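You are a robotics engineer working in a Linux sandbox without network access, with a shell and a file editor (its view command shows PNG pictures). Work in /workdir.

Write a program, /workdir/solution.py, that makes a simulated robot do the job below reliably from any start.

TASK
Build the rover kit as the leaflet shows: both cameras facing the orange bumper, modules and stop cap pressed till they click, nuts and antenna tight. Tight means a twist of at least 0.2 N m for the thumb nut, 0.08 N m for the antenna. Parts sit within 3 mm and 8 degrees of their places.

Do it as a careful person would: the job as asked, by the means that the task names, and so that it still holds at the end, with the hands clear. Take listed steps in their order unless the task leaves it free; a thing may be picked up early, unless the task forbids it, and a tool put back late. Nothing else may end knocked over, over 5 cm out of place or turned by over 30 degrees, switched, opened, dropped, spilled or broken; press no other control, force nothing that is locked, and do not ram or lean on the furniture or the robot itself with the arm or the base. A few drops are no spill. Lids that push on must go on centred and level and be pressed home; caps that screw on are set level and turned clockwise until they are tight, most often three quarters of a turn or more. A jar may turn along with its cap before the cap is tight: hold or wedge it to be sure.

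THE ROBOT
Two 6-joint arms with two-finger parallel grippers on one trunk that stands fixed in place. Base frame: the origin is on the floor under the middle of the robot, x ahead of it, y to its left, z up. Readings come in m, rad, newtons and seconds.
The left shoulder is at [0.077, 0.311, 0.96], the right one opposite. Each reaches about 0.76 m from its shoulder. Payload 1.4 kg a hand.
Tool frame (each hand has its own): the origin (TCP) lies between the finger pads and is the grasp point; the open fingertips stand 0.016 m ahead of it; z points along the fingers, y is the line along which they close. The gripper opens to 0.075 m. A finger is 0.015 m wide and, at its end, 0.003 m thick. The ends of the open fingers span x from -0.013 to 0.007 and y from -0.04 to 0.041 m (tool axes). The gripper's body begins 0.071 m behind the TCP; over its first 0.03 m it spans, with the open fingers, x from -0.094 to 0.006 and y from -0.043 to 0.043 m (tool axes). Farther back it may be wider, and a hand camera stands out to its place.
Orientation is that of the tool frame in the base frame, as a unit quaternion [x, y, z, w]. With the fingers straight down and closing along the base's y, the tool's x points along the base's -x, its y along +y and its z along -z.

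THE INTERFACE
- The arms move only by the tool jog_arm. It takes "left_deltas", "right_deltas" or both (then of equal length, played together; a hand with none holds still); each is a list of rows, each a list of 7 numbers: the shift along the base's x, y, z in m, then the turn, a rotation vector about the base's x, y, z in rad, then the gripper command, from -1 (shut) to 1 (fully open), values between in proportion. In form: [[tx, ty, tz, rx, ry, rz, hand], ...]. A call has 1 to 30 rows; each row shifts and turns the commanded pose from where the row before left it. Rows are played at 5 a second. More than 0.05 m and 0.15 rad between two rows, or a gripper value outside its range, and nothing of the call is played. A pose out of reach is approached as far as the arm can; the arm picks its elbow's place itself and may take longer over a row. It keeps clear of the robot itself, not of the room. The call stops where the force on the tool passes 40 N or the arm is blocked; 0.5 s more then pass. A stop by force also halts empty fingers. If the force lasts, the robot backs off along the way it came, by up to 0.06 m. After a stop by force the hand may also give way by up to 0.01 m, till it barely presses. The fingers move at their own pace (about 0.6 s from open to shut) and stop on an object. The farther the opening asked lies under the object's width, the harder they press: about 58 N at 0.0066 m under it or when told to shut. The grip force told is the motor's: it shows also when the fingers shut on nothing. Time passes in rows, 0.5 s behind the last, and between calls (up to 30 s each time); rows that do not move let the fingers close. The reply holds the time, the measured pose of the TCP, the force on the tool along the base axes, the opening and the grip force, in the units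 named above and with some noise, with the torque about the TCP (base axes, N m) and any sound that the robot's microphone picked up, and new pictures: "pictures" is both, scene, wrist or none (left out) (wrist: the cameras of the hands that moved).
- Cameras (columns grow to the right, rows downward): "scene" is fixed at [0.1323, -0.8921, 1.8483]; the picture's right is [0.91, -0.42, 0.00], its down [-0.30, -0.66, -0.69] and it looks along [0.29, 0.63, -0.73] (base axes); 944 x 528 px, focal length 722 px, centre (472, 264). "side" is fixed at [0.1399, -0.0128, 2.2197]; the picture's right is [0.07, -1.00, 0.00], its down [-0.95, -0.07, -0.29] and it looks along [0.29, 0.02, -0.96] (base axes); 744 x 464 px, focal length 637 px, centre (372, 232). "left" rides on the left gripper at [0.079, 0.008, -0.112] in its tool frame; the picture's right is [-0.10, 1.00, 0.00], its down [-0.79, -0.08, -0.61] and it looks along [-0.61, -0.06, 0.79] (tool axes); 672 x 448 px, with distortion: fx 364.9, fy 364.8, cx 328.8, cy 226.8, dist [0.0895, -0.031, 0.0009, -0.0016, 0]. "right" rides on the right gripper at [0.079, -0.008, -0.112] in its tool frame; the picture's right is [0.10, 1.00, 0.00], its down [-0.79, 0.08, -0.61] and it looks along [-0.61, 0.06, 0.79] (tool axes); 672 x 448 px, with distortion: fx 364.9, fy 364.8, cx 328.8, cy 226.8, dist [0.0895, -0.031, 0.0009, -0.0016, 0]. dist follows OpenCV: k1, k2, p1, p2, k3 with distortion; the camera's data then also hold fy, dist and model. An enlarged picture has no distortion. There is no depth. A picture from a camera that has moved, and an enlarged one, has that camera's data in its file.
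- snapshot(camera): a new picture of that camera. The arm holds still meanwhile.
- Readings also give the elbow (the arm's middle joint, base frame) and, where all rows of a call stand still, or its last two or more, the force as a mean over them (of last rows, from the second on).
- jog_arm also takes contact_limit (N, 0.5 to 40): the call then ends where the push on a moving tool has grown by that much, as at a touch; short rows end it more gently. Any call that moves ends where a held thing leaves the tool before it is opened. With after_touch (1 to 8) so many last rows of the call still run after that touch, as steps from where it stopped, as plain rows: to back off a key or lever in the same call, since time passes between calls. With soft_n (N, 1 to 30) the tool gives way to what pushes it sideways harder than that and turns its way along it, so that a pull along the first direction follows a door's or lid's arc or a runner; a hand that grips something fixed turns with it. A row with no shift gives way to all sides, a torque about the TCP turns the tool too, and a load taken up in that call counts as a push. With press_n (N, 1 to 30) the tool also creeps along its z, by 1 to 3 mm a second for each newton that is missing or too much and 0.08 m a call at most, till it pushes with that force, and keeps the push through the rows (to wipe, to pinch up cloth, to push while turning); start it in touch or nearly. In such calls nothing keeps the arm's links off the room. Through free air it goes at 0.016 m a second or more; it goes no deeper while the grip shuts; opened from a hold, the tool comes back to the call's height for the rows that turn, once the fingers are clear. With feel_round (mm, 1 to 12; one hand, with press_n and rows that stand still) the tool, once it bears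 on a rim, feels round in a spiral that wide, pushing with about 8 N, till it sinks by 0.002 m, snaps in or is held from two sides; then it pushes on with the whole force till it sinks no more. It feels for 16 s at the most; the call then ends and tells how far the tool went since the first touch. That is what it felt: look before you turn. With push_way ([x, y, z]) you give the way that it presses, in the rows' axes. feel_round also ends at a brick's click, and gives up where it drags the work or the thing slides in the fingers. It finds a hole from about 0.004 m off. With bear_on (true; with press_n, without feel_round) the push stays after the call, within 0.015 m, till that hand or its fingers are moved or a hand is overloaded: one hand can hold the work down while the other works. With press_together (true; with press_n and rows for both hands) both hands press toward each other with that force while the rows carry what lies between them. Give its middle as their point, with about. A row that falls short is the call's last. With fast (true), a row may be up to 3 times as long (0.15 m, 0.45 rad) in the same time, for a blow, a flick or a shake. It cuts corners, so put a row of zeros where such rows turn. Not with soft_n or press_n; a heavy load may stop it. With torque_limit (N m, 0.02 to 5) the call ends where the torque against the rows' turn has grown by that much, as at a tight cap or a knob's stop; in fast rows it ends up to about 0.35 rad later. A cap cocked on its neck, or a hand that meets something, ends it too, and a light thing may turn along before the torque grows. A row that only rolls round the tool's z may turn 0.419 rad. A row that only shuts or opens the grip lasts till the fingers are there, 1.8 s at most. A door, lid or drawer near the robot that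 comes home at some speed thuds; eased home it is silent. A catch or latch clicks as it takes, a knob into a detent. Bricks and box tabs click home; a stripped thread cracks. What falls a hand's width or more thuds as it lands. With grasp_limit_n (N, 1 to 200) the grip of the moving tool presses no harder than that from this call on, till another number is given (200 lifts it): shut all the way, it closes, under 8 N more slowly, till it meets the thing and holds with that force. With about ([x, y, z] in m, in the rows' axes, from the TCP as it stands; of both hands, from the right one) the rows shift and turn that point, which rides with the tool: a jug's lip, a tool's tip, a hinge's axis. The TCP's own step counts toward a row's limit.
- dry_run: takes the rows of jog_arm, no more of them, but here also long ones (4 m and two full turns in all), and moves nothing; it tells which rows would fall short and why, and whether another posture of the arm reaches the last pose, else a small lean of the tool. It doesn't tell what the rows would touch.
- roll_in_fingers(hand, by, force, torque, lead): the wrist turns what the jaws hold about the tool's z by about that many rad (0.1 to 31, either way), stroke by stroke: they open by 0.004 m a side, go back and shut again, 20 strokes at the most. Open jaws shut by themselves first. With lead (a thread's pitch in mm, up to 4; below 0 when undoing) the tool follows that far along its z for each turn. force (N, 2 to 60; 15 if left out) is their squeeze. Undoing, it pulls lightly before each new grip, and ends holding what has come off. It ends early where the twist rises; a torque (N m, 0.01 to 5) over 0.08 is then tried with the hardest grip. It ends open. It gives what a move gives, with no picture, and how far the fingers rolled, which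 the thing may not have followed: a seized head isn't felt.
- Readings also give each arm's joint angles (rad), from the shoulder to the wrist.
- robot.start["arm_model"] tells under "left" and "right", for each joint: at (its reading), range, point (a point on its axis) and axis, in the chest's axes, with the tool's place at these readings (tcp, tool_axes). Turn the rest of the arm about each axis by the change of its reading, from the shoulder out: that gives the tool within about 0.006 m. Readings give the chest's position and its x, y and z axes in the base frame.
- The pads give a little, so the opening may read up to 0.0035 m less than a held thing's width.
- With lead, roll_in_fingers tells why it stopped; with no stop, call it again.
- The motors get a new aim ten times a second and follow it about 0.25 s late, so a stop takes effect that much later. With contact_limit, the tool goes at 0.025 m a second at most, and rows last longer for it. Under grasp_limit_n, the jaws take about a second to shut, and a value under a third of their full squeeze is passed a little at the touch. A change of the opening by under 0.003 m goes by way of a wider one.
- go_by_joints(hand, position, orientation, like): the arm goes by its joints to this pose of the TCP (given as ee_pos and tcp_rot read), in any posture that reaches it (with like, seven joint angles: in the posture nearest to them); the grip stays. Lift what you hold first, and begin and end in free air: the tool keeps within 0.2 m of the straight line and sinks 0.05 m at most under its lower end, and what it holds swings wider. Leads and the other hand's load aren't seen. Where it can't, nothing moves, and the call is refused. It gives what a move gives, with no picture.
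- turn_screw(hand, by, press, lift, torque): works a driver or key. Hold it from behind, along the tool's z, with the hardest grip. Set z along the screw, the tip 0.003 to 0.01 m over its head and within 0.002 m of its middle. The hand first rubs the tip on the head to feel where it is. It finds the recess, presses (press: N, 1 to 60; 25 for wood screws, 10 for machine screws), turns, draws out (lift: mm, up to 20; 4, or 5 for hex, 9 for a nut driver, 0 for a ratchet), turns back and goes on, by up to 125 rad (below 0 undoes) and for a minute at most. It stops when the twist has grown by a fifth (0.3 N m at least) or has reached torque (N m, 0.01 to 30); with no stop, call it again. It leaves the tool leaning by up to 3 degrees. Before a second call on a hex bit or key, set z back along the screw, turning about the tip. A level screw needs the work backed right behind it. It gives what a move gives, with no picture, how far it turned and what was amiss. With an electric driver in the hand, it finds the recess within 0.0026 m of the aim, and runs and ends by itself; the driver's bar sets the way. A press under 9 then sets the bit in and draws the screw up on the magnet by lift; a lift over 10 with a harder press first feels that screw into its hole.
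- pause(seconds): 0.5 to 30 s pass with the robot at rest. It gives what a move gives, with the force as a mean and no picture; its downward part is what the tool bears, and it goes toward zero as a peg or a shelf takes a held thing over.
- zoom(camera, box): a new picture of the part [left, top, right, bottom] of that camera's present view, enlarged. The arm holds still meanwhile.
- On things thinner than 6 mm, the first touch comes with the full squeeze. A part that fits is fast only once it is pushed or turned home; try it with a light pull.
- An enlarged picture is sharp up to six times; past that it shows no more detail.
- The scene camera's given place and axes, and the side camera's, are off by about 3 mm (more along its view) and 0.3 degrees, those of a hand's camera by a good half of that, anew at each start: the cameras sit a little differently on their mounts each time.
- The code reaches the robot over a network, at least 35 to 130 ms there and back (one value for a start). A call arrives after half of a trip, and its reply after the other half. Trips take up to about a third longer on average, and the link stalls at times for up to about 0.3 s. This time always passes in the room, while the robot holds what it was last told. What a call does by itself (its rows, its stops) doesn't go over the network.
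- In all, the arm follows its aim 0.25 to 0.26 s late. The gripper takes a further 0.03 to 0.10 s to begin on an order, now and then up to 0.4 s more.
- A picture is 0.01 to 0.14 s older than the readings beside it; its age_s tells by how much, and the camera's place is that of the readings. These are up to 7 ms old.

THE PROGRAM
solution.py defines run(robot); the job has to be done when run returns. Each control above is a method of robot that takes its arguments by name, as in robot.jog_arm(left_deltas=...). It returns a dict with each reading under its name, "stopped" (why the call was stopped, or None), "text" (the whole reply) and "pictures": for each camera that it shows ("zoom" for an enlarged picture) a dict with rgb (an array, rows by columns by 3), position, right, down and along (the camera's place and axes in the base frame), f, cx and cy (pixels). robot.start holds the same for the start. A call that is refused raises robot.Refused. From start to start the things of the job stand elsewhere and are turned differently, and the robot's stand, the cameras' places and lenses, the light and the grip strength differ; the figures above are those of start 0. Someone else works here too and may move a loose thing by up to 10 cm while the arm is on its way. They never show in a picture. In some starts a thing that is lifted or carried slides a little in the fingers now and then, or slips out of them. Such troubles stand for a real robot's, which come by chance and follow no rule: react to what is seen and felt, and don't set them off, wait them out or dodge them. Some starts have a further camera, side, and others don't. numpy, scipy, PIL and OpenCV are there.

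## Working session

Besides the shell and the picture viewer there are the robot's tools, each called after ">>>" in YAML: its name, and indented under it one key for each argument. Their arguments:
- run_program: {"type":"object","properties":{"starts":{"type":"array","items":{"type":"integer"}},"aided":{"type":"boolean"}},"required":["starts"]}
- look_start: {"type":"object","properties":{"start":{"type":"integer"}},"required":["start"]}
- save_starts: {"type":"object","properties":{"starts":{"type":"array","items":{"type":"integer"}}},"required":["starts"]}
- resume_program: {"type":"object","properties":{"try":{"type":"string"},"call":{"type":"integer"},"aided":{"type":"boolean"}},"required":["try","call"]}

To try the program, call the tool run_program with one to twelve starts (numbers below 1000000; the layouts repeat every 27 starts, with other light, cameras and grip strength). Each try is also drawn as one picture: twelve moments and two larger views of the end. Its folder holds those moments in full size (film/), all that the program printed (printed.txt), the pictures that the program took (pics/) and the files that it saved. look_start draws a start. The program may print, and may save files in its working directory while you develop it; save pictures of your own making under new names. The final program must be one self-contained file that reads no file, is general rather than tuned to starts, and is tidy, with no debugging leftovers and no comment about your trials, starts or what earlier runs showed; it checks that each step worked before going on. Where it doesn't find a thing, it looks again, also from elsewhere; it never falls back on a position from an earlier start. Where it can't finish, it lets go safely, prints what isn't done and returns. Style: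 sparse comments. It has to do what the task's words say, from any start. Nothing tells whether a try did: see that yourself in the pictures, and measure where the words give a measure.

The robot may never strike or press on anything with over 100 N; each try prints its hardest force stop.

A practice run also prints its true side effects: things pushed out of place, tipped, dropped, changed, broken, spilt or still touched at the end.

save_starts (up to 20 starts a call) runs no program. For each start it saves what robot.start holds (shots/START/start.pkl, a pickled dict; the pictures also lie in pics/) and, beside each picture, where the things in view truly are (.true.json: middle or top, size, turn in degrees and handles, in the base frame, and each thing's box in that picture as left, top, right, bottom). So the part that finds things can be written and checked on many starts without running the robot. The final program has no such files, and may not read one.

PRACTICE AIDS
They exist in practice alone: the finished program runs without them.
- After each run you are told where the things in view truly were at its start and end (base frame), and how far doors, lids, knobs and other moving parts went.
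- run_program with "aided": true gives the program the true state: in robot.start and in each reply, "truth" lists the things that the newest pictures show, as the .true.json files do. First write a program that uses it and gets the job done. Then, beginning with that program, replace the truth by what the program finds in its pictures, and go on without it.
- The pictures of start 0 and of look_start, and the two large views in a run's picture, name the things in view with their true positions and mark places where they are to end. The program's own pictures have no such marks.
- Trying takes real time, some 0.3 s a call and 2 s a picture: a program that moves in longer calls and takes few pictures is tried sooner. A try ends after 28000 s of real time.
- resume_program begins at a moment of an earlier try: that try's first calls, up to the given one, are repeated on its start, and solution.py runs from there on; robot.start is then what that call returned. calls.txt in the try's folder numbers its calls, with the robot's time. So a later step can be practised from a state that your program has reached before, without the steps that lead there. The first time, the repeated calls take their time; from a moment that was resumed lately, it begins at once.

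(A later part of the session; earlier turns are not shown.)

>>> run_program:
  starts: [113,99,73,101,75,104,78,79,80,85,65,67]

```text
start 113: the program ran to its end; ended at 168 s after 148 calls; force stops 0; side effects: none; picture: runs/029_start113/film.png
truly, at the start (base frame, m): rover base middle [0.652, 0.033, 0.82], turned -84.0 degrees; short spacer middle [0.454, 0.219, 0.766], turned -85.0 degrees; long spacer middle [0.466, 0.085, 0.773], turned -85.0 degrees; short spacer middle [0.458, 0.174, 0.766], turned -85.0 degrees; long spacer middle [0.471, 0.04, 0.773], turned -85.0 degrees; short spacer middle [0.462, 0.129, 0.766], turned -85.0 degrees; long spacer middle [0.475, -0.005, 0.773], turned -85.0 degrees; plywood deck middle [0.666, 0.253, 0.764], turned -87.0 degrees; top deck middle [0.669, -0.191, 0.767], turned -95.0 degrees; rover battery middle [0.525, 0.328, 0.753], turned -82.0 degrees; rover computer middle [0.736, 0.42, 0.753], turned -112.0 degrees; camera mast middle [0.484, -0.103, 0.799], turned -85.0 degrees; motor driver middle [0.521, 0.434, 0.752], turned -79.0 degrees; stereo camera middle [0.443, -0.212, 0.753], turned -101.0 degrees; thumb nut middle [0.479, -0.358, 0.748], turned 164.0 degrees; thumb nut middle [0.531, -0.32, 0.748], turned 173.0 degrees
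truly, at the end (base frame, m): rover base middle [0.605, 0.047, 0.82], turned -113.0 degrees; short spacer middle [0.454, 0.219, 0.766], turned -85.0 degrees; long spacer middle [0.466, 0.085, 0.773], turned -85.0 degrees; short spacer middle [0.458, 0.174, 0.766], turned -85.0 degrees; long spacer middle [0.471, 0.04, 0.773], turned -85.0 degrees; short spacer middle [0.462, 0.129, 0.766], turned -85.0 degrees; long spacer middle [0.475, -0.005, 0.773], turned -85.0 degrees; plywood deck middle [0.666, 0.253, 0.764], turned -87.0 degrees; top deck middle [0.669, -0.191, 0.767], turned -95.0 degrees; rover battery middle [0.573, 0.061, 0.803], turned -114.0 degrees; rover computer middle [0.736, 0.42, 0.753], turned -112.0 degrees; camera mast middle [0.484, -0.103, 0.799], turned -85.0 degrees; motor driver middle [0.633, 0.035, 0.803], turned -113.0 degrees; stereo camera middle [0.443, -0.212, 0.753], turned -101.0 degrees; thumb nut middle [0.479, -0.358, 0.748], turned 164.0 degrees; thumb nut middle [0.531, -0.32, 0.748], turned 173.0 degrees
.75 right tilt 55 head 17 0.3s
no clear way for the arm
112/142 > REVIEW
116/143 PLAN short spacer 0.75 right tilt 55 head 17 0.3s
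no clear way for the arm
117/146 > REVIEW
121/147 PLAN short spacer 0.75 right tilt 55 head 17 0.3s
no clear way for the arm
122/149 > REVIEW
126/150 PLAN short spacer 0.75 right tilt 55 head 17 0.3s
no clear way for the arm
127/152 > REVIEW
131/153 PLAN short spacer 0.75 right tilt 55 head 17 0.2s
no clear way for the arm
132/156 > REVIEW
136/157 PLAN short spacer 0.75 right tilt 55 head 17 0.2s
no clear way for the arm
137/159 > REVIEW
141/160 PLAN short spacer 0.75 right tilt 55 head 17 0.3s
no clear way for the arm
Stopped: the short spacer could not be fitted. Not done: short spacer, short spacer, short spacer, plywood deck, stereo camera, turn of the base, computer, long spacer, long spacer, long spacer, top deck, nut, nut, nut, stop cap, lidar, antenna, mast.
144/167 ==== checkpoint end
148/168 wall {'jog_arm': 163, 'pause': 34, 'zoom': 136} cpu 31

start 99: the program ran to its end; ended at 2230 s after 1167 calls; force stops 0; side effects: none; picture: runs/029_start99/film.png
truly, at the start (base frame, m): rover base middle [0.641, 0.06, 0.82], turned -90.0 degrees; short spacer middle [0.45, 0.22, 0.766], turned -87.0 degrees; long spacer middle [0.458, 0.085, 0.773], turned -87.0 degrees; short spacer middle [0.453, 0.175, 0.766], turned -87.0 degrees; long spacer middle [0.46, 0.04, 0.773], turned -87.0 degrees; short spacer middle [0.455, 0.13, 0.766], turned -87.0 degrees; long spacer middle [0.463, -0.005, 0.773], turned -87.0 degrees; plywood deck middle [0.668, 0.268, 0.764], turned -90.0 degrees; top deck middle [0.675, -0.18, 0.767], turned -85.0 degrees; rover battery middle [0.535, 0.247, 0.753], turned -96.0 degrees; rover computer middle [0.646, 0.421, 0.753], turned -72.0 degrees; camera mast middle [0.468, -0.103, 0.799], turned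 -87.0 degrees; motor driver middle [0.532, 0.337, 0.752], turned -111.0 degrees; stereo camera middle [0.447, -0.253, 0.753], turned -68.0 degrees; thumb nut middle [0.447, -0.374, 0.748], turned 155.0 degrees; thumb nut middle [0.502, -0.359, 0.748], turned -166.0 degrees
truly, at the end (base frame, m): rover base middle [0.599, 0.044, 0.82], turned -30.0 degrees; short spacer middle [0.639, 0.111, 0.808], turned -20.0 degrees; long spacer middle [0.638, 0.111, 0.856], turned -77.0 degrees; short spacer middle [0.651, -0.013, 0.808], turned -9.0 degrees; long spacer middle [0.651, -0.013, 0.856], turned -69.0 degrees; short spacer middle [0.524, 0.062, 0.808], turned 36.0 degrees; long spacer middle [0.524, 0.063, 0.856], turned -76.0 degrees; plywood deck middle [0.599, 0.044, 0.834], turned -30.0 degrees; top deck middle [0.599, 0.044, 0.892], turned -30.0 degrees; rover battery middle [0.581, 0.014, 0.803], turned -30.0 degrees; rover computer middle [0.61, 0.061, 0.844], turned -30.0 degrees; camera mast middle [0.58, 0.101, 0.937], turned -30.0 degrees; motor driver middle [0.614, 0.069, 0.803], turned -30.0 degrees; stereo camera middle [0.567, -0.011, 0.844], turned -31.0 degrees; thumb nut middle [0.524, 0.062, 0.894], turned -180.0 degrees; thumb nut middle [0.652, -0.013, 0.894], turned -156.0 degrees
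| off -1.9 0.7 35.8 0.2 0.5 -0.0
1150/2210     l move n 3 err -0.0 0.1 -0.8 0.1 0.4 0.0 w 21.1 e -30
1153/2212   track v[1152, 1153] x1 all 0.74 mast 0.76/264 | moved 1.1 -0.4 -0.7 0.0 0.1 -0.0 | off 0.5 -0.1 22.2 0.1 0.5 -0.0
1154/2215     l move n 15 err -0.0 0.3 -8.5 0.4 0.8 -0.1 push [ 0.   0.  -1.4] F [-1.9, 0.8, -1.6] M [-0.04, -0.09, 0.02] w 21.1 e -27
1155/2217     l move n 4 err -1.4 0.5 -0.8 0.0 -0.1 -0.1 push [ 0  0 -2] F [3.2, -1.0, 2.8] M [0.04, 0.05, -0.03] w 21.1 e -22
1156/2218     l move n 2 err -0.0 -0.2 0.2 0.0 -0.0 -0.0 push [ 0.   0.  -0.4] F [1.3, -0.4, 0.6] M [0.01, 0.02, 0.0] w 21.1 e -22
1157/2219     l grip w 46.1 0.0
1158/2220     l move n 4 err 1.2 -0.7 0.4 -0.1 -0.2 -0.0 w 46.1 e -29
1161/2221   track v[1160, 1161] x1 all 0.73 mast 0.71/240 | moved 1.4 -0.7 0.3 0.2 0.0 -0.1 | off 0.4 -0.1 -0.5 0.2 -0.0 -0.3
1161/2221 ELBOW -30 l move/align
The rover is built.
1163/2229 ==== checkpoint end
1167/2230 wall {'jog_arm': 4747, 'pause': 220, 'zoom': 408} cpu 122

start 73: the program ran to its end; ended at 795 s after 574 calls; force stops 0; side effects: none; picture: runs/029_start73/film.png
truly, at the start (base frame, m): rover base middle [0.643, 0.038, 0.82], turned -99.0 degrees; short spacer middle [0.464, 0.213, 0.766], turned -89.0 degrees; long spacer middle [0.466, 0.078, 0.773], turned -89.0 degrees; short spacer middle [0.465, 0.168, 0.766], turned -89.0 degrees; long spacer middle [0.467, 0.033, 0.773], turned -89.0 degrees; short spacer middle [0.466, 0.123, 0.766], turned -89.0 degrees; long spacer middle [0.467, -0.012, 0.773], turned -89.0 degrees; plywood deck middle [0.682, 0.282, 0.764], turned -90.0 degrees; top deck middle [0.69, -0.197, 0.767], turned -98.0 degrees; rover battery middle [0.522, 0.318, 0.753], turned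 -111.0 degrees; rover computer middle [0.635, 0.438, 0.753], turned -91.0 degrees; camera mast middle [0.469, -0.11, 0.799], turned -89.0 degrees; motor driver middle [0.532, 0.401, 0.752], turned -89.0 degrees; stereo camera middle [0.458, -0.221, 0.753], turned -82.0 degrees; thumb nut middle [0.503, -0.403, 0.748], turned 145.0 degrees; thumb nut middle [0.467, -0.354, 0.748], turned -173.0 degrees
truly, at the end (base frame, m): rover base middle [0.631, 0.047, 0.82], turned -3.0 degrees; short spacer middle [0.636, 0.124, 0.808], turned 7.0 degrees; long spacer middle [0.636, 0.124, 0.856], turned -40.0 degrees; short spacer middle [0.704, 0.02, 0.808], turned 4.0 degrees; long spacer middle [0.704, 0.021, 0.856], turned -53.0 degrees; short spacer middle [0.556, 0.029, 0.808], turned -24.0 degrees; long spacer middle [0.556, 0.029, 0.856], turned -52.0 degrees; plywood deck middle [0.631, 0.046, 0.834], turned -3.0 degrees; top deck middle [0.664, -0.219, 0.767], turned -144.0 degrees; rover battery middle [0.629, 0.012, 0.803], turned -3.0 degrees; rover computer middle [0.633, 0.066, 0.844], turned -3.0 degrees; camera mast middle [0.469, -0.11, 0.799], turned -89.0 degrees; motor driver middle [0.633, 0.077, 0.803], turned -3.0 degrees; stereo camera middle [0.628, -0.018, 0.844], turned -3.0 degrees; thumb nut middle [0.503, -0.403, 0.748], turned 145.0 degrees; thumb nut middle [0.467, -0.354, 0.748], turned -173.0 degrees
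ight 0.005 None 1.2s
no clear way for the arm
Stopped: the top deck could not be fitted. Not done: top deck, nut, nut, nut, stop cap, lidar, antenna, mast.
557/768 > SET_DOWN
562/779   track v[561, 562] x10 all 0.44 base 0.51/165 plywo 0.32/58 top d 0.41/503 long  0.31/13 stere 0.10/109 | moved -7.7 5.3 -8.7 3.3 16.2 4.3 | off -2.6 18.5 22.7 5.1 16.0 6.0
563/784     r move n 6 err -3.5 5.4 -1.0 1.2 1.6 0.4 w 26.3 e 4
564/785     r move n 3 err -2.9 3.6 -0.1 0.5 0.9 0.4 push [ 0.  0. -1.] F [-1.6, 0.3, 2.0] M [-0.11, -0.01, 0.0] w 26.3 e 4
565/786     r move n 2 err -0.1 0.5 -0.5 0.2 -0.0 0.1 push [ 0.   0.  -0.4] F [1.3, 0.5, 2.9] M [-0.21, 0.02, -0.03] w 26.3 e 4
566/787     r grip w 35.3 0.1
567/789     r move n 4 err -14.7 -2.7 -20.6 -0.8 4.6 0.3 w 35.3 e 4
568/790     r move n 2 err -7.4 -0.7 -12.2 -0.2 2.6 0.2 w 35.3 e 4
569/790     r move n 1 err -6.5 -0.8 -11.5 -0.0 2.9 0.2 w 35.3 e 3
570/794 ==== checkpoint end
574/795 wall {'jog_arm': 1093, 'pause': 170, 'zoom': 416} cpu 147

start 101: the program ran to its end; ended at 705 s after 514 calls; force stops 0; side effects: rv long2 is still touched; picture: runs/029_start101/film.png
truly, at the start (base frame, m): rover base middle [0.676, 0.052, 0.82], turned -89.0 degrees; short spacer middle [0.445, 0.181, 0.766], turned -86.0 degrees; long spacer middle [0.455, 0.046, 0.773], turned -86.0 degrees; short spacer middle [0.449, 0.136, 0.766], turned -86.0 degrees; long spacer middle [0.458, 0.002, 0.773], turned -86.0 degrees; short spacer middle [0.452, 0.091, 0.766], turned -86.0 degrees; long spacer middle [0.462, -0.043, 0.773], turned -86.0 degrees; plywood deck middle [0.678, 0.265, 0.764], turned -90.0 degrees; top deck middle [0.686, -0.196, 0.767], turned -83.0 degrees; rover battery middle [0.514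, 0.332, 0.753], turned -84.0 degrees; rover computer middle [0.734, 0.416, 0.753], turned -88.0 degrees; camera mast middle [0.469, -0.141, 0.799], turned -86.0 degrees; motor driver middle [0.455, 0.4, 0.752], turned -80.0 degrees; stereo camera middle [0.463, -0.243, 0.753], turned -98.0 degrees; thumb nut middle [0.438, -0.33, 0.748], turned 175.0 degrees; thumb nut middle [0.517, -0.296, 0.748], turned -162.0 degrees
truly, at the end (base frame, m): rover base middle [0.592, 0.038, 0.82], turned -32.0 degrees; short spacer middle [0.634, 0.104, 0.808], turned -15.0 degrees; long spacer middle [0.633, 0.104, 0.856], turned -61.0 degrees; short spacer middle [0.642, -0.02, 0.808], turned -18.0 degrees; long spacer middle [0.453, 0.001, 0.773], turned -87.0 degrees; short spacer middle [0.518, 0.059, 0.808], turned 3.0 degrees; long spacer middle [0.355, -0.389, 0.945], turned -106.0 degrees; plywood deck middle [0.592, 0.039, 0.834], turned -32.0 degrees; top deck middle [0.686, -0.196, 0.767], turned -83.0 degrees; rover battery middle [0.573, 0.009, 0.803], turned -33.0 degrees; rover computer middle [0.603, 0.056, 0.844], turned -32.0 degrees; camera mast middle [0.461, -0.147, 0.799], turned -87.0 degrees; motor driver middle [0.608, 0.064, 0.803], turned -32.0 degrees; stereo camera middle [0.558, -0.015, 0.844], turned -32.0 degrees; thumb nut middle [0.438, -0.33, 0.748], turned 175.0 degrees; thumb nut middle [0.517, -0.296, 0.748], turned -162.0 degrees
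ngers
482/665 > REVIEW
489/672   track v[488, 489] x10 all 0.50 long  0.27/119 | moved -1.8 -0.3 0.6 0.0 -0.0 0.1
491/672   track v[490, 491] x10 all 0.63 long  0.50/111 | moved -21.8 -13.2 -1.6 -10.6 20.2 5.0
492/678     r move n 8 err 1.3 -32.1 13.7 0.7 4.1 1.1 w 16.6 e 10
495/680   track v[494, 495] x10 all 0.58 long  0.22/106 | moved -1.9 -0.2 -0.3 0.1 0.1 0.1
497/680   track v[496, 497] x10 all 0.61 long  0.32/127 | moved -0.0 -0.0 -0.1 -0.0 0.0 -0.0
the long spacer is not to be made out in the fingers
497/680 > REVIEW
506/694   track v[505, 506] x10 all 0.30 long  0.30/87 | moved -1.5 -0.8 -0.0 0.0 0.1 -0.0
508/694   track v[507, 508] x10 all 0.23 long  0.23/106 | moved 0.0 -0.1 -0.0 -0.0 -0.0 -0.0
the long spacer is not to be made out in the fingers
Stopped: the long spacer could not be fitted. Not done: long spacer, long spacer, top deck, nut, nut, nut, stop cap, lidar, antenna, mast.
510/704 ==== checkpoint end
514/705 wall {'jog_arm': 883, 'pause': 116, 'zoom': 344} cpu 145

start 75: the program ran to its end; ended at 2482 s after 1181 calls; force stops 0; side effects: none; picture: runs/029_start75/film.png
truly, at the start (base frame, m): rover base middle [0.655, 0.05, 0.82], turned -92.0 degrees; short spacer middle [0.51, 0.225, 0.766], turned -95.0 degrees; long spacer middle [0.499, 0.091, 0.773], turned -95.0 degrees; short spacer middle [0.506, 0.18, 0.766], turned -95.0 degrees; long spacer middle [0.495, 0.046, 0.773], turned -95.0 degrees; short spacer middle [0.503, 0.135, 0.766], turned -95.0 degrees; long spacer middle [0.492, 0.001, 0.773], turned -95.0 degrees; plywood deck middle [0.707, 0.281, 0.764], turned -92.0 degrees; top deck middle [0.686, -0.207, 0.767], turned -89.0 degrees; rover battery middle [0.517, 0.317, 0.753], turned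 -83.0 degrees; rover computer middle [0.631, 0.435, 0.753], turned -91.0 degrees; camera mast middle [0.484, -0.097, 0.799], turned -95.0 degrees; motor driver middle [0.444, 0.434, 0.752], turned -65.0 degrees; stereo camera middle [0.455, -0.19, 0.753], turned -92.0 degrees; thumb nut middle [0.503, -0.394, 0.748], turned -163.0 degrees; thumb nut middle [0.541, -0.299, 0.748], turned 169.0 degrees
truly, at the end (base frame, m): rover base middle [0.629, 0.034, 0.82], turned -30.0 degrees; short spacer middle [0.669, 0.102, 0.808], turned 0.0 degrees; long spacer middle [0.668, 0.102, 0.856], turned -88.0 degrees; short spacer middle [0.682, -0.021, 0.808], turned -29.0 degrees; long spacer middle [0.682, -0.022, 0.856], turned -85.0 degrees; short spacer middle [0.554, 0.052, 0.808], turned -8.0 degrees; long spacer middle [0.554, 0.052, 0.856], turned -86.0 degrees; plywood deck middle [0.629, 0.035, 0.834], turned -30.0 degrees; top deck middle [0.629, 0.034, 0.892], turned -30.0 degrees; rover battery middle [0.612, 0.004, 0.803], turned -30.0 degrees; rover computer middle [0.638, 0.052, 0.844], turned -30.0 degrees; camera mast middle [0.608, 0.091, 0.937], turned -30.0 degrees; motor driver middle [0.644, 0.06, 0.803], turned -30.0 degrees; stereo camera middle [0.597, -0.021, 0.844], turned -30.0 degrees; thumb nut middle [0.554, 0.052, 0.894], turned -150.0 degrees; thumb nut middle [0.668, 0.102, 0.894], turned -174.0 degrees
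65] x1 all 0.73 mast 0.74/268 | moved -0.0 0.1 0.5 -0.0 0.0 0.2 | off 1.3 0.4 28.5 -0.1 -0.3 0.4
1166/2460     l move n 2 err 0.4 0.9 1.4 0.2 -0.1 0.1 w 20.8 e -35
1167/2461     l move n 1 err 0.6 0.6 1.1 0.1 -0.2 0.2 w 20.8 e -35
1168/2465     l move n 15 err 0.6 -0.5 -11.4 0.4 0.8 0.0 push [ 0.   0.  -1.4] F [-6.9, 2.8, -3.1] M [-0.07, -0.14, 0.0] w 20.8 e -33
1169/2466     l move n 3 err -0.6 -0.4 -2.1 0.0 0.1 0.0 push [ 0  0 -2] F [1.2, 0.2, 3.0] M [0.0, 0.03, -0.04] w 20.8 e -29
1170/2467     l move n 2 err -0.0 0.1 0.4 0.0 -0.2 0.0 push [ 0.   0.  -0.4] F [-1.7, 0.9, -0.2] M [0.02, -0.05, -0.02] w 20.8 e -28
1171/2468     l grip w 46.0 0.1
1172/2469     l move n 4 err 0.6 -0.6 -4.0 0.0 0.2 -0.0 w 46.0 e -34
1175/2470   track v[1174, 1175] x4 all 0.72 mast 0.68/261 | moved 0.9 -0.1 1.3 -0.1 0.0 0.8 | off -0.0 -0.1 -0.7 -0.1 0.2 0.8
1175/2470 ELBOW -36 l move/pick
The rover is built.
1177/2480 ==== checkpoint end
1181/2481 wall {'jog_arm': 5326, 'pause': 236, 'zoom': 402} cpu 128

start 104: the program ran to its end; ended at 2273 s after 1216 calls; force stops 0; side effects: none; picture: runs/029_start104/film.png
truly, at the start (base frame, m): rover base middle [0.666, 0.032, 0.82], turned -83.0 degrees; short spacer middle [0.473, 0.236, 0.766], turned -87.0 degrees; long spacer middle [0.479, 0.101, 0.773], turned -87.0 degrees; short spacer middle [0.475, 0.191, 0.766], turned -87.0 degrees; long spacer middle [0.481, 0.056, 0.773], turned -87.0 degrees; short spacer middle [0.477, 0.146, 0.766], turned -87.0 degrees; long spacer middle [0.483, 0.011, 0.773], turned -87.0 degrees; plywood deck middle [0.705, 0.26, 0.764], turned -90.0 degrees; top deck middle [0.672, -0.196, 0.767], turned -89.0 degrees; rover battery middle [0.464, 0.338, 0.753], turned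 -87.0 degrees; rover computer middle [0.743, 0.415, 0.753], turned -88.0 degrees; camera mast middle [0.488, -0.086, 0.799], turned -87.0 degrees; motor driver middle [0.53, 0.406, 0.752], turned -120.0 degrees; stereo camera middle [0.468, -0.248, 0.753], turned -101.0 degrees; thumb nut middle [0.457, -0.373, 0.748], turned 151.0 degrees; thumb nut middle [0.52, -0.314, 0.748], turned 174.0 degrees
truly, at the end (base frame, m): rover base middle [0.619, 0.04, 0.82], turned -29.0 degrees; short spacer middle [0.656, 0.109, 0.808], turned -20.0 degrees; long spacer middle [0.656, 0.109, 0.856], turned -73.0 degrees; short spacer middle [0.672, -0.015, 0.808], turned -22.0 degrees; long spacer middle [0.672, -0.015, 0.856], turned -68.0 degrees; short spacer middle [0.543, 0.057, 0.808], turned -2.0 degrees; long spacer middle [0.543, 0.057, 0.856], turned -81.0 degrees; plywood deck middle [0.619, 0.04, 0.834], turned -29.0 degrees; top deck middle [0.619, 0.041, 0.892], turned -29.0 degrees; rover battery middle [0.602, 0.01, 0.803], turned -29.0 degrees; rover computer middle [0.629, 0.057, 0.844], turned -29.0 degrees; camera mast middle [0.598, 0.099, 0.937], turned -29.0 degrees; motor driver middle [0.633, 0.067, 0.803], turned -29.0 degrees; stereo camera middle [0.588, -0.016, 0.844], turned -29.0 degrees; thumb nut middle [0.656, 0.109, 0.894], turned 139.0 degrees; thumb nut middle [0.543, 0.057, 0.894], turned -175.0 degrees
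 mast 0.74/269 | moved 0.0 -0.4 -0.5 -0.0 0.1 -0.1 | off -1.8 -0.4 21.2 -0.0 0.5 -0.2
1201/2254     l move n 1 err -0.9 -0.3 -0.2 -0.0 0.4 -0.2 w 21.1 e -34
1202/2254     l move n 1 err -1.8 0.8 -0.2 -0.0 -0.1 0.1 w 21.1 e -32
1203/2258     l move n 15 err -0.2 0.1 -6.8 0.4 0.3 0.1 push [ 0.   0.  -1.4] F [-2.2, 1.0, -1.0] M [-0.06, -0.12, -0.01] w 21.1 e -31
1204/2259     l move n 4 err -0.2 0.5 -1.1 0.3 0.1 0.2 push [ 0  0 -2] F [4.8, -1.3, 3.5] M [0.03, 0.12, 0.01] w 21.1 e -27
1205/2260     l move n 2 err -0.1 -0.3 0.2 0.0 -0.0 0.2 push [ 0.   0.  -0.4] F [-2.6, 1.0, -0.4] M [-0.01, 0.02, -0.08] w 21.1 e -27
1206/2261     l grip w 45.9 0.0
1207/2263     l move n 4 err 1.0 -0.5 -0.1 -0.2 -0.5 -0.0 w 45.9 e -34
1210/2264   track v[1209, 1210] x1 all 0.74 mast 0.72/246 | moved 0.4 -0.7 0.4 -0.2 -0.1 0.0 | off 0.1 0.4 -0.7 0.1 -0.1 0.2
1210/2264 ELBOW -34 l move/align
The rover is built.
1212/2272 ==== checkpoint end
1216/2273 wall {'jog_arm': 4802, 'pause': 252, 'zoom': 426} cpu 152

start 78: the program ran to its end; ended at 2135 s after 1063 calls; force stops 0; side effects: none; picture: runs/029_start78/film.png
truly, at the start (base frame, m): rover base middle [0.643, 0.044, 0.82], turned -97.0 degrees; short spacer middle [0.475, 0.189, 0.766], turned -92.0 degrees; long spacer middle [0.47, 0.054, 0.773], turned -92.0 degrees; short spacer middle [0.473, 0.144, 0.766], turned -92.0 degrees; long spacer middle [0.468, 0.009, 0.773], turned -92.0 degrees; short spacer middle [0.471, 0.099, 0.766], turned -92.0 degrees; long spacer middle [0.466, -0.035, 0.773], turned -92.0 degrees; plywood deck middle [0.693, 0.269, 0.764], turned -92.0 degrees; top deck middle [0.669, -0.184, 0.767], turned -89.0 degrees; rover battery middle [0.483, 0.271, 0.753], turned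 -93.0 degrees; rover computer middle [0.643, 0.427, 0.753], turned -92.0 degrees; camera mast middle [0.463, -0.133, 0.799], turned -92.0 degrees; motor driver middle [0.477, 0.388, 0.752], turned -92.0 degrees; stereo camera middle [0.456, -0.244, 0.753], turned -80.0 degrees; thumb nut middle [0.484, -0.342, 0.748], turned -171.0 degrees; thumb nut middle [0.541, -0.351, 0.748], turned 179.0 degrees
truly, at the end (base frame, m): rover base middle [0.607, 0.04, 0.82], turned -30.0 degrees; short spacer middle [0.646, 0.107, 0.808], turned 17.0 degrees; long spacer middle [0.646, 0.107, 0.856], turned -68.0 degrees; short spacer middle [0.659, -0.017, 0.808], turned 2.0 degrees; long spacer middle [0.659, -0.017, 0.856], turned -80.0 degrees; short spacer middle [0.531, 0.059, 0.808], turned 0.0 degrees; long spacer middle [0.531, 0.058, 0.856], turned -79.0 degrees; plywood deck middle [0.606, 0.04, 0.834], turned -30.0 degrees; top deck middle [0.606, 0.04, 0.892], turned -30.0 degrees; rover battery middle [0.589, 0.01, 0.803], turned -31.0 degrees; rover computer middle [0.616, 0.058, 0.844], turned -30.0 degrees; camera mast middle [0.586, 0.097, 0.937], turned -30.0 degrees; motor driver middle [0.622, 0.066, 0.803], turned -30.0 degrees; stereo camera middle [0.574, -0.015, 0.844], turned -30.0 degrees; thumb nut middle [0.532, 0.058, 0.894], turned -148.0 degrees; thumb nut middle [0.659, -0.017, 0.894], turned -177.0 degrees
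| off 0.3 -0.3 37.1 0.5 -0.5 0.0
1046/2112     l move n 3 err -0.6 0.2 1.8 -0.1 -0.0 -0.1 w 21.0 e -26
1049/2113   track v[1048, 1049] x1 all 0.73 mast 0.74/252 | moved 0.9 0.6 -0.1 0.2 -0.0 0.0 | off 0.5 0.7 25.4 0.1 -0.1 -0.1
1050/2118     l move n 17 err 0.2 -0.3 -8.6 0.3 0.8 0.0 push [ 0.   0.  -1.4] F [-1.8, 1.1, -1.5] M [-0.06, -0.08, 0.01] w 21.0 e -24
1051/2119     l move n 4 err 0.1 0.3 -1.3 0.0 0.2 0.3 push [ 0  0 -2] F [2.9, -1.5, 3.3] M [0.06, 0.07, -0.02] w 21.0 e -20
1052/2120     l move n 2 err -0.3 -0.1 -0.3 0.0 -0.2 0.0 push [ 0.   0.  -0.4] F [-5.3, 2.1, -1.9] M [0.02, -0.05, -0.03] w 21.0 e -19
1053/2121     l grip w 39.2 0.0
1054/2123     l move n 4 err 0.3 -0.7 -1.0 -0.0 0.1 -0.1 w 39.2 e -26
1057/2124   track v[1056, 1057] x4 all 0.71 mast 0.68/242 | moved 0.3 0.1 -0.5 0.4 -0.2 -0.2 | off 0.1 0.6 -1.8 0.5 -0.0 -0.0
1057/2124 ELBOW -34 l move/pick
The rover is built.
1059/2133 ==== checkpoint end
1063/2134 wall {'jog_arm': 4334, 'pause': 206, 'zoom': 390} cpu 122

start 79: the program ran to its end; ended at 2264 s after 1114 calls; force stops 0; side effects: none; picture: runs/029_start79/film.png
truly, at the start (base frame, m): rover base middle [0.621, 0.044, 0.82], turned -87.0 degrees; short spacer middle [0.473, 0.193, 0.766], turned -92.0 degrees; long spacer middle [0.469, 0.058, 0.773], turned -92.0 degrees; short spacer middle [0.471, 0.148, 0.766], turned -92.0 degrees; long spacer middle [0.467, 0.013, 0.773], turned -92.0 degrees; short spacer middle [0.47, 0.103, 0.766], turned -92.0 degrees; long spacer middle [0.466, -0.032, 0.773], turned -92.0 degrees; plywood deck middle [0.641, 0.261, 0.764], turned -87.0 degrees; top deck middle [0.659, -0.191, 0.767], turned -88.0 degrees; rover battery middle [0.488, 0.34, 0.753], turned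 -73.0 degrees; rover computer middle [0.72, 0.43, 0.753], turned -93.0 degrees; camera mast middle [0.463, -0.13, 0.799], turned -92.0 degrees; motor driver middle [0.543, 0.432, 0.752], turned -111.0 degrees; stereo camera middle [0.45, -0.234, 0.753], turned -79.0 degrees; thumb nut middle [0.459, -0.371, 0.748], turned 180.0 degrees; thumb nut middle [0.453, -0.318, 0.748], turned -146.0 degrees
truly, at the end (base frame, m): rover base middle [0.606, 0.04, 0.82], turned -28.0 degrees; short spacer middle [0.643, 0.109, 0.808], turned 5.0 degrees; long spacer middle [0.643, 0.109, 0.856], turned -68.0 degrees; short spacer middle [0.661, -0.015, 0.808], turned -22.0 degrees; long spacer middle [0.66, -0.015, 0.856], turned -79.0 degrees; short spacer middle [0.53, 0.056, 0.808], turned 0.0 degrees; long spacer middle [0.53, 0.056, 0.856], turned -79.0 degrees; plywood deck middle [0.606, 0.041, 0.834], turned -28.0 degrees; top deck middle [0.605, 0.04, 0.892], turned -28.0 degrees; rover battery middle [0.589, 0.01, 0.803], turned -28.0 degrees; rover computer middle [0.616, 0.059, 0.844], turned -28.0 degrees; camera mast middle [0.584, 0.097, 0.937], turned -28.0 degrees; motor driver middle [0.62, 0.066, 0.803], turned -29.0 degrees; stereo camera middle [0.576, -0.016, 0.844], turned -28.0 degrees; thumb nut middle [0.66, -0.015, 0.894], turned -172.0 degrees; thumb nut middle [0.643, 0.109, 0.894], turned -125.0 degrees
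5 | off -0.5 -0.7 36.5 0.5 -0.2 -0.9
1097/2242     l move n 3 err -0.3 -0.2 -0.9 0.1 0.0 0.1 w 21.0 e -33
1100/2243   track v[1099, 1100] x1 all 0.73 mast 0.72/268 | moved 0.0 -0.2 0.3 -0.1 0.1 0.0 | off -0.4 0.0 23.2 0.0 0.1 0.1
1101/2247     l move n 16 err -0.3 -0.1 -5.7 0.1 0.3 -0.0 push [ 0.   0.  -1.4] F [-7.1, 1.5, -3.6] M [-0.1, -0.16, -0.01] w 21.0 e -30
1102/2249     l move n 4 err -0.7 0.2 -1.4 -0.2 0.1 0.1 push [ 0  0 -2] F [6.1, -2.4, 3.6] M [0.09, 0.01, -0.01] w 21.0 e -26
1103/2250     l move n 2 err 0.2 0.4 -0.2 0.1 -0.2 0.0 push [ 0.   0.  -0.4] F [-0.3, 0.6, -0.2] M [0.01, -0.04, -0.01] w 21.0 e -26
1104/2251     l grip w 38.9 0.1
1105/2252     l move n 4 err 0.5 0.0 0.4 -0.2 -0.3 0.0 w 38.9 e -32
1108/2254   track v[1107, 1108] x1 all 0.73 mast 0.71/245 | moved 0.6 0.3 0.7 0.0 -0.1 0.5 | off -0.1 0.4 -0.7 -0.2 0.0 0.5
1108/2254 ELBOW -40 l move/pick
The rover is built.
1110/2262 ==== checkpoint end
1114/2263 wall {'jog_arm': 4648, 'pause': 245, 'zoom': 422} cpu 151

start 80: the program ran to its end; ended at 2196 s after 1109 calls; force stops 0; side effects: none; picture: runs/029_start80/film.png
truly, at the start (base frame, m): rover base middle [0.644, -0.048, 0.82], turned -91.0 degrees; short spacer middle [0.457, 0.075, 0.766], turned -91.0 degrees; long spacer middle [0.455, -0.06, 0.773], turned -91.0 degrees; short spacer middle [0.456, 0.03, 0.766], turned -91.0 degrees; long spacer middle [0.455, -0.105, 0.773], turned -91.0 degrees; short spacer middle [0.456, -0.015, 0.766], turned -91.0 degrees; long spacer middle [0.454, -0.15, 0.773], turned -91.0 degrees; plywood deck middle [0.664, 0.17, 0.764], turned -94.0 degrees; top deck middle [0.662, -0.261, 0.767], turned -91.0 degrees; rover battery middle [0.464, 0.208, 0.753], turned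 -119.0 degrees; rover computer middle [0.614, 0.327, 0.753], turned -103.0 degrees; camera mast middle [0.453, -0.248, 0.799], turned -91.0 degrees; motor driver middle [0.481, 0.298, 0.752], turned -83.0 degrees; stereo camera middle [0.514, -0.199, 0.753], turned -88.0 degrees; thumb nut middle [0.44, -0.435, 0.748], turned 146.0 degrees; thumb nut middle [0.446, -0.357, 0.748], turned -176.0 degrees
truly, at the end (base frame, m): rover base middle [0.596, 0.011, 0.82], turned -29.0 degrees; short spacer middle [0.635, 0.079, 0.808], turned -41.0 degrees; long spacer middle [0.634, 0.079, 0.856], turned -56.0 degrees; short spacer middle [0.65, -0.045, 0.808], turned -46.0 degrees; long spacer middle [0.649, -0.045, 0.856], turned -116.0 degrees; short spacer middle [0.521, 0.028, 0.808], turned 1.0 degrees; long spacer middle [0.52, 0.028, 0.856], turned -21.0 degrees; plywood deck middle [0.597, 0.011, 0.834], turned -29.0 degrees; top deck middle [0.595, 0.01, 0.892], turned -29.0 degrees; rover battery middle [0.579, -0.02, 0.803], turned -30.0 degrees; rover computer middle [0.606, 0.028, 0.844], turned -29.0 degrees; camera mast middle [0.575, 0.068, 0.937], turned -29.0 degrees; motor driver middle [0.611, 0.037, 0.803], turned -29.0 degrees; stereo camera middle [0.565, -0.045, 0.844], turned -29.0 degrees; thumb nut middle [0.65, -0.045, 0.894], turned 161.0 degrees; thumb nut middle [0.521, 0.028, 0.894], turned -160.0 degrees
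.9 -1.6 37.4 0.1 0.5 -0.1
1092/2176     r move n 3 err 0.7 -1.6 -3.1 0.2 0.3 -0.1 w 39.4 e -44
1095/2177   track v[1094, 1095] x1 all 0.76 mast 0.72/266 | moved -0.3 1.2 -1.7 -0.1 0.1 0.2 | off -0.1 -0.2 18.9 0.1 0.4 0.2
1096/2181     r move n 14 err 1.8 -2.3 -9.6 -0.6 0.3 -0.5 push [ 0.   0.  -1.4] F [-2.4, -1.1, -1.6] M [0.1, -0.12, -0.09] w 39.4 e -41
1097/2183     r move n 4 err -0.6 -0.0 -1.5 -0.3 0.0 -0.1 push [ 0  0 -2] F [3.3, 1.4, 2.4] M [-0.05, 0.04, -0.02] w 39.4 e -37
1098/2184     r move n 2 err -0.1 -0.4 0.1 -0.1 -0.0 -0.1 push [ 0.   0.  -0.4] F [-6.6, -4.0, -3.0] M [0.07, -0.13, -0.03] w 39.4 e -37
1099/2185     r grip w 64.2 0.1
1100/2186     r move n 4 err 0.4 1.1 1.7 0.3 -0.2 0.0 w 64.2 e -45
1103/2187   track v[1102, 1103] x1 all 0.76 mast 0.74/215 | moved 0.9 0.2 -0.2 0.1 -0.0 -0.3 | off 0.4 -0.4 -1.7 -0.2 -0.0 -0.4
1103/2187 ELBOW -45 r move/rise
The rover is built.
1105/2195 ==== checkpoint end
1109/2196 wall {'jog_arm': 4568, 'pause': 218, 'zoom': 390} cpu 125

start 85: the program ran to its end; ended at 613 s after 329 calls; force stops 0; side effects: none; picture: runs/029_start85/film.png
truly, at the start (base frame, m): rover base middle [0.638, 0.04, 0.82], turned -91.0 degrees; short spacer middle [0.463, 0.202, 0.766], turned -88.0 degrees; long spacer middle [0.468, 0.067, 0.773], turned -88.0 degrees; short spacer middle [0.465, 0.157, 0.766], turned -88.0 degrees; long spacer middle [0.47, 0.022, 0.773], turned -88.0 degrees; short spacer middle [0.467, 0.112, 0.766], turned -88.0 degrees; long spacer middle [0.472, -0.023, 0.773], turned -88.0 degrees; plywood deck middle [0.633, 0.265, 0.764], turned -90.0 degrees; top deck middle [0.674, -0.203, 0.767], turned -85.0 degrees; rover battery middle [0.473, 0.29, 0.753], turned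 -102.0 degrees; rover computer middle [0.706, 0.431, 0.753], turned -103.0 degrees; camera mast middle [0.476, -0.121, 0.799], turned -88.0 degrees; motor driver middle [0.464, 0.419, 0.752], turned -86.0 degrees; stereo camera middle [0.442, -0.261, 0.753], turned -79.0 degrees; thumb nut middle [0.446, -0.357, 0.748], turned -164.0 degrees; thumb nut middle [0.515, -0.353, 0.748], turned 159.0 degrees
truly, at the end (base frame, m): rover base middle [0.603, 0.035, 0.82], turned -116.0 degrees; short spacer middle [0.672, 0.0, 0.808], turned -77.0 degrees; long spacer middle [0.468, 0.066, 0.773], turned -87.0 degrees; short spacer middle [0.55, -0.022, 0.808], turned -98.0 degrees; long spacer middle [0.47, 0.022, 0.773], turned -87.0 degrees; short spacer middle [0.615, 0.111, 0.808], turned -82.0 degrees; long spacer middle [0.472, -0.023, 0.773], turned -87.0 degrees; plywood deck middle [0.603, 0.035, 0.834], turned -116.0 degrees; top deck middle [0.674, -0.203, 0.767], turned -85.0 degrees; rover battery middle [0.571, 0.05, 0.803], turned -116.0 degrees; rover computer middle [0.706, 0.431, 0.753], turned -103.0 degrees; camera mast middle [0.476, -0.122, 0.799], turned -87.0 degrees; motor driver middle [0.63, 0.022, 0.803], turned -116.0 degrees; stereo camera middle [0.447, -0.229, 0.752], turned -124.0 degrees; thumb nut middle [0.446, -0.357, 0.748], turned -164.0 degrees; thumb nut middle [0.515, -0.353, 0.748], turned 159.0 degrees
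.1 0.0 -0.0 -0.1 -0.0
311/530     paint spot v311 0.90
311/530   spot stereo camera None True
314/536     paint <genexpr> v314 0.98
314/536     paint <genexpr> v314 0.70
314/536 > FACE 56 -> 56
314/536 PLAN stereo camera 0.10 0.4s
314/536 > RELAY
314/536 > RAKE
the stereo camera is out of reach
314/536 > RECOVER
315/569 > REVIEW
320/570   spotfit v[320] x1 all 0.74 base 0.69/40 stere 0.70/126 0.70 | moved 0.0 0.0 0.0 -0.1 -0.1 -0.0
320/570     paint spot v320 0.90
320/570   spot stereo camera None True
323/576     paint <genexpr> v323 0.98
323/576     paint <genexpr> v323 0.71
323/576 > FACE 56 -> 56
323/576 PLAN stereo camera 0.10 0.4s
323/576 > RELAY
323/576 > RAKE
the stereo camera is out of reach
Stopped: the stereo camera could not be fitted. Not done: stereo camera, turn of the base, computer, long spacer, long spacer, long spacer, top deck, nut, nut, nut, stop cap, lidar, antenna, mast.
325/611 ==== checkpoint end
329/612 wall {'jog_arm': 651, 'pause': 84, 'zoom': 214} cpu 264

start 65: the program ran to its end; ended at 2286 s after 1170 calls; force stops 0; side effects: none; picture: runs/029_start65/film.png
truly, at the start (base frame, m): rover base middle [0.636, 0.031, 0.82], turned -93.0 degrees; short spacer middle [0.455, 0.18, 0.766], turned -86.0 degrees; long spacer middle [0.465, 0.045, 0.773], turned -86.0 degrees; short spacer middle [0.459, 0.135, 0.766], turned -86.0 degrees; long spacer middle [0.468, 0.0, 0.773], turned -86.0 degrees; short spacer middle [0.462, 0.09, 0.766], turned -86.0 degrees; long spacer middle [0.471, -0.045, 0.773], turned -86.0 degrees; plywood deck middle [0.664, 0.258, 0.764], turned -84.0 degrees; top deck middle [0.681, -0.194, 0.767], turned -87.0 degrees; rover battery middle [0.446, 0.277, 0.753], turned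 -94.0 degrees; rover computer middle [0.638, 0.431, 0.753], turned -93.0 degrees; camera mast middle [0.478, -0.142, 0.799], turned -86.0 degrees; motor driver middle [0.531, 0.437, 0.752], turned -116.0 degrees; stereo camera middle [0.535, -0.152, 0.753], turned -87.0 degrees; thumb nut middle [0.483, -0.346, 0.748], turned -173.0 degrees; thumb nut middle [0.56, -0.387, 0.748], turned 167.0 degrees
truly, at the end (base frame, m): rover base middle [0.605, 0.043, 0.82], turned -29.0 degrees; short spacer middle [0.644, 0.111, 0.808], turned -4.0 degrees; long spacer middle [0.643, 0.111, 0.856], turned -59.0 degrees; short spacer middle [0.659, -0.013, 0.808], turned -6.0 degrees; long spacer middle [0.659, -0.012, 0.856], turned -72.0 degrees; short spacer middle [0.53, 0.06, 0.808], turned 5.0 degrees; long spacer middle [0.529, 0.06, 0.856], turned -59.0 degrees; plywood deck middle [0.605, 0.044, 0.834], turned -29.0 degrees; top deck middle [0.605, 0.043, 0.892], turned -29.0 degrees; rover battery middle [0.588, 0.013, 0.803], turned -29.0 degrees; rover computer middle [0.615, 0.061, 0.844], turned -30.0 degrees; camera mast middle [0.584, 0.101, 0.937], turned -29.0 degrees; motor driver middle [0.62, 0.069, 0.803], turned -29.0 degrees; stereo camera middle [0.574, -0.012, 0.844], turned -29.0 degrees; thumb nut middle [0.659, -0.012, 0.894], turned -167.0 degrees; thumb nut middle [0.53, 0.06, 0.894], turned -168.0 degrees
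 -0.8 -0.4 0.1 0.3 -0.0 w 21.3 e -15
1155/2265   track v[1154, 1155] x1 all 0.75 mast 0.74/271 | moved -0.2 0.0 -0.1 -0.1 0.1 0.1 | off -2.0 -0.4 23.1 0.1 0.3 0.0
1156/2266     l move n 1 err -0.7 -0.5 -2.6 0.1 0.0 -0.0 w 21.3 e -14
1157/2269     l move n 13 err 0.7 -0.2 -6.6 0.1 0.7 -0.1 push [ 0.   0.  -1.4] F [-6.3, 1.3, -2.2] M [-0.01, -0.13, 0.0] w 21.3 e -14
1158/2271     l move n 4 err -0.0 0.9 -0.8 -0.0 -0.1 0.1 push [ 0  0 -2] F [7.0, -1.4, 1.6] M [0.01, 0.1, -0.01] w 21.3 e -10
1159/2272     l move n 2 err -0.0 -0.2 0.3 -0.2 -0.0 0.1 push [ 0.   0.  -0.4] F [0.2, 0.4, -1.6] M [0.0, -0.1, 0.0] w 21.3 e -10
1160/2273     l grip w 46.2 0.2
1161/2275     l move n 4 err 1.3 -0.3 1.8 -0.2 -0.3 0.2 w 46.2 e -15
1164/2276   track v[1163, 1164] x4 all 0.73 mast 0.65/257 | moved 0.8 -0.1 1.7 0.6 -0.4 -0.2 | off 0.9 1.2 0.9 0.6 -0.5 -0.1
1164/2276 ELBOW -29 l move/pick
The rover is built.
1166/2285 ==== checkpoint end
1170/2286 wall {'jog_arm': 4555, 'pause': 226, 'zoom': 426} cpu 151

start 67: the program ran to its end; ended at 2241 s after 1127 calls; force stops 0; side effects: none; picture: runs/029_start67/film.png
truly, at the start (base frame, m): rover base middle [0.623, 0.04, 0.82], turned -86.0 degrees; short spacer middle [0.471, 0.197, 0.766], turned -89.0 degrees; long spacer middle [0.473, 0.062, 0.773], turned -89.0 degrees; short spacer middle [0.471, 0.152, 0.766], turned -89.0 degrees; long spacer middle [0.474, 0.017, 0.773], turned -89.0 degrees; short spacer middle [0.472, 0.107, 0.766], turned -89.0 degrees; long spacer middle [0.475, -0.028, 0.773], turned -89.0 degrees; plywood deck middle [0.711, 0.28, 0.764], turned -89.0 degrees; top deck middle [0.658, -0.197, 0.767], turned -90.0 degrees; rover battery middle [0.494, 0.285, 0.753], turned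 -78.0 degrees; rover computer middle [0.698, 0.433, 0.753], turned -104.0 degrees; camera mast middle [0.477, -0.126, 0.799], turned -89.0 degrees; motor driver middle [0.494, 0.441, 0.752], turned -95.0 degrees; stereo camera middle [0.471, -0.226, 0.753], turned -95.0 degrees; thumb nut middle [0.448, -0.368, 0.748], turned 178.0 degrees; thumb nut middle [0.529, -0.352, 0.748], turned 157.0 degrees
truly, at the end (base frame, m): rover base middle [0.611, 0.036, 0.82], turned -31.0 degrees; short spacer middle [0.652, 0.104, 0.808], turned -18.0 degrees; long spacer middle [0.651, 0.104, 0.856], turned -64.0 degrees; short spacer middle [0.664, -0.021, 0.808], turned -22.0 degrees; long spacer middle [0.664, -0.02, 0.856], turned -70.0 degrees; short spacer middle [0.537, 0.055, 0.808], turned -1.0 degrees; long spacer middle [0.536, 0.055, 0.856], turned -66.0 degrees; plywood deck middle [0.612, 0.037, 0.834], turned -31.0 degrees; top deck middle [0.611, 0.036, 0.892], turned -31.0 degrees; rover battery middle [0.594, 0.006, 0.803], turned -31.0 degrees; rover computer middle [0.623, 0.054, 0.844], turned -31.0 degrees; camera mast middle [0.591, 0.094, 0.937], turned -30.0 degrees; motor driver middle [0.627, 0.062, 0.803], turned -30.0 degrees; stereo camera middle [0.579, -0.018, 0.844], turned -30.0 degrees; thumb nut middle [0.664, -0.02, 0.894], turned -175.0 degrees; thumb nut middle [0.651, 0.103, 0.894], turned 176.0 degrees
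.8 0.6 -0.1 -0.1 -0.1 0.1 w 20.9 e -34
1112/2221   track v[1111, 1112] x1 all 0.73 mast 0.71/262 | moved 0.7 0.1 -1.0 0.1 0.1 -0.1 | off 1.8 0.6 22.6 -0.1 -0.1 -0.0
1113/2222     l move n 1 err -0.6 0.4 1.7 -0.1 0.1 0.0 w 20.9 e -34
1114/2226     l move n 15 err -0.3 -0.2 -8.8 0.3 0.7 -0.0 push [ 0.   0.  -1.4] F [-0.5, 0.6, -0.4] M [-0.02, -0.04, -0.04] w 20.9 e -31
1115/2227     l move n 4 err -0.8 0.1 -1.6 0.1 0.2 0.1 push [ 0  0 -2] F [2.4, 0.3, 3.2] M [0.06, 0.1, -0.02] w 20.9 e -27
1116/2228     l move n 2 err -0.3 -0.7 0.0 0.1 0.0 0.1 push [ 0.   0.  -0.4] F [-1.5, 0.5, -0.3] M [0.0, 0.0, 0.0] w 20.9 e -27
1117/2229     l grip w 39.0 0.1
1118/2231     l move n 4 err -0.0 -1.5 0.0 -0.1 -0.2 0.0 w 39.0 e -34
1121/2232   track v[1120, 1121] x1 all 0.74 mast 0.72/233 | moved 0.8 -0.4 -0.2 0.4 -0.1 -0.0 | off -0.3 0.5 -1.9 0.5 0.1 0.0
1121/2232 ELBOW -37 l move/pick
The rover is built.
1123/2240 ==== checkpoint end
1127/2241 wall {'jog_arm': 4662, 'pause': 220, 'zoom': 397} cpu 120
```

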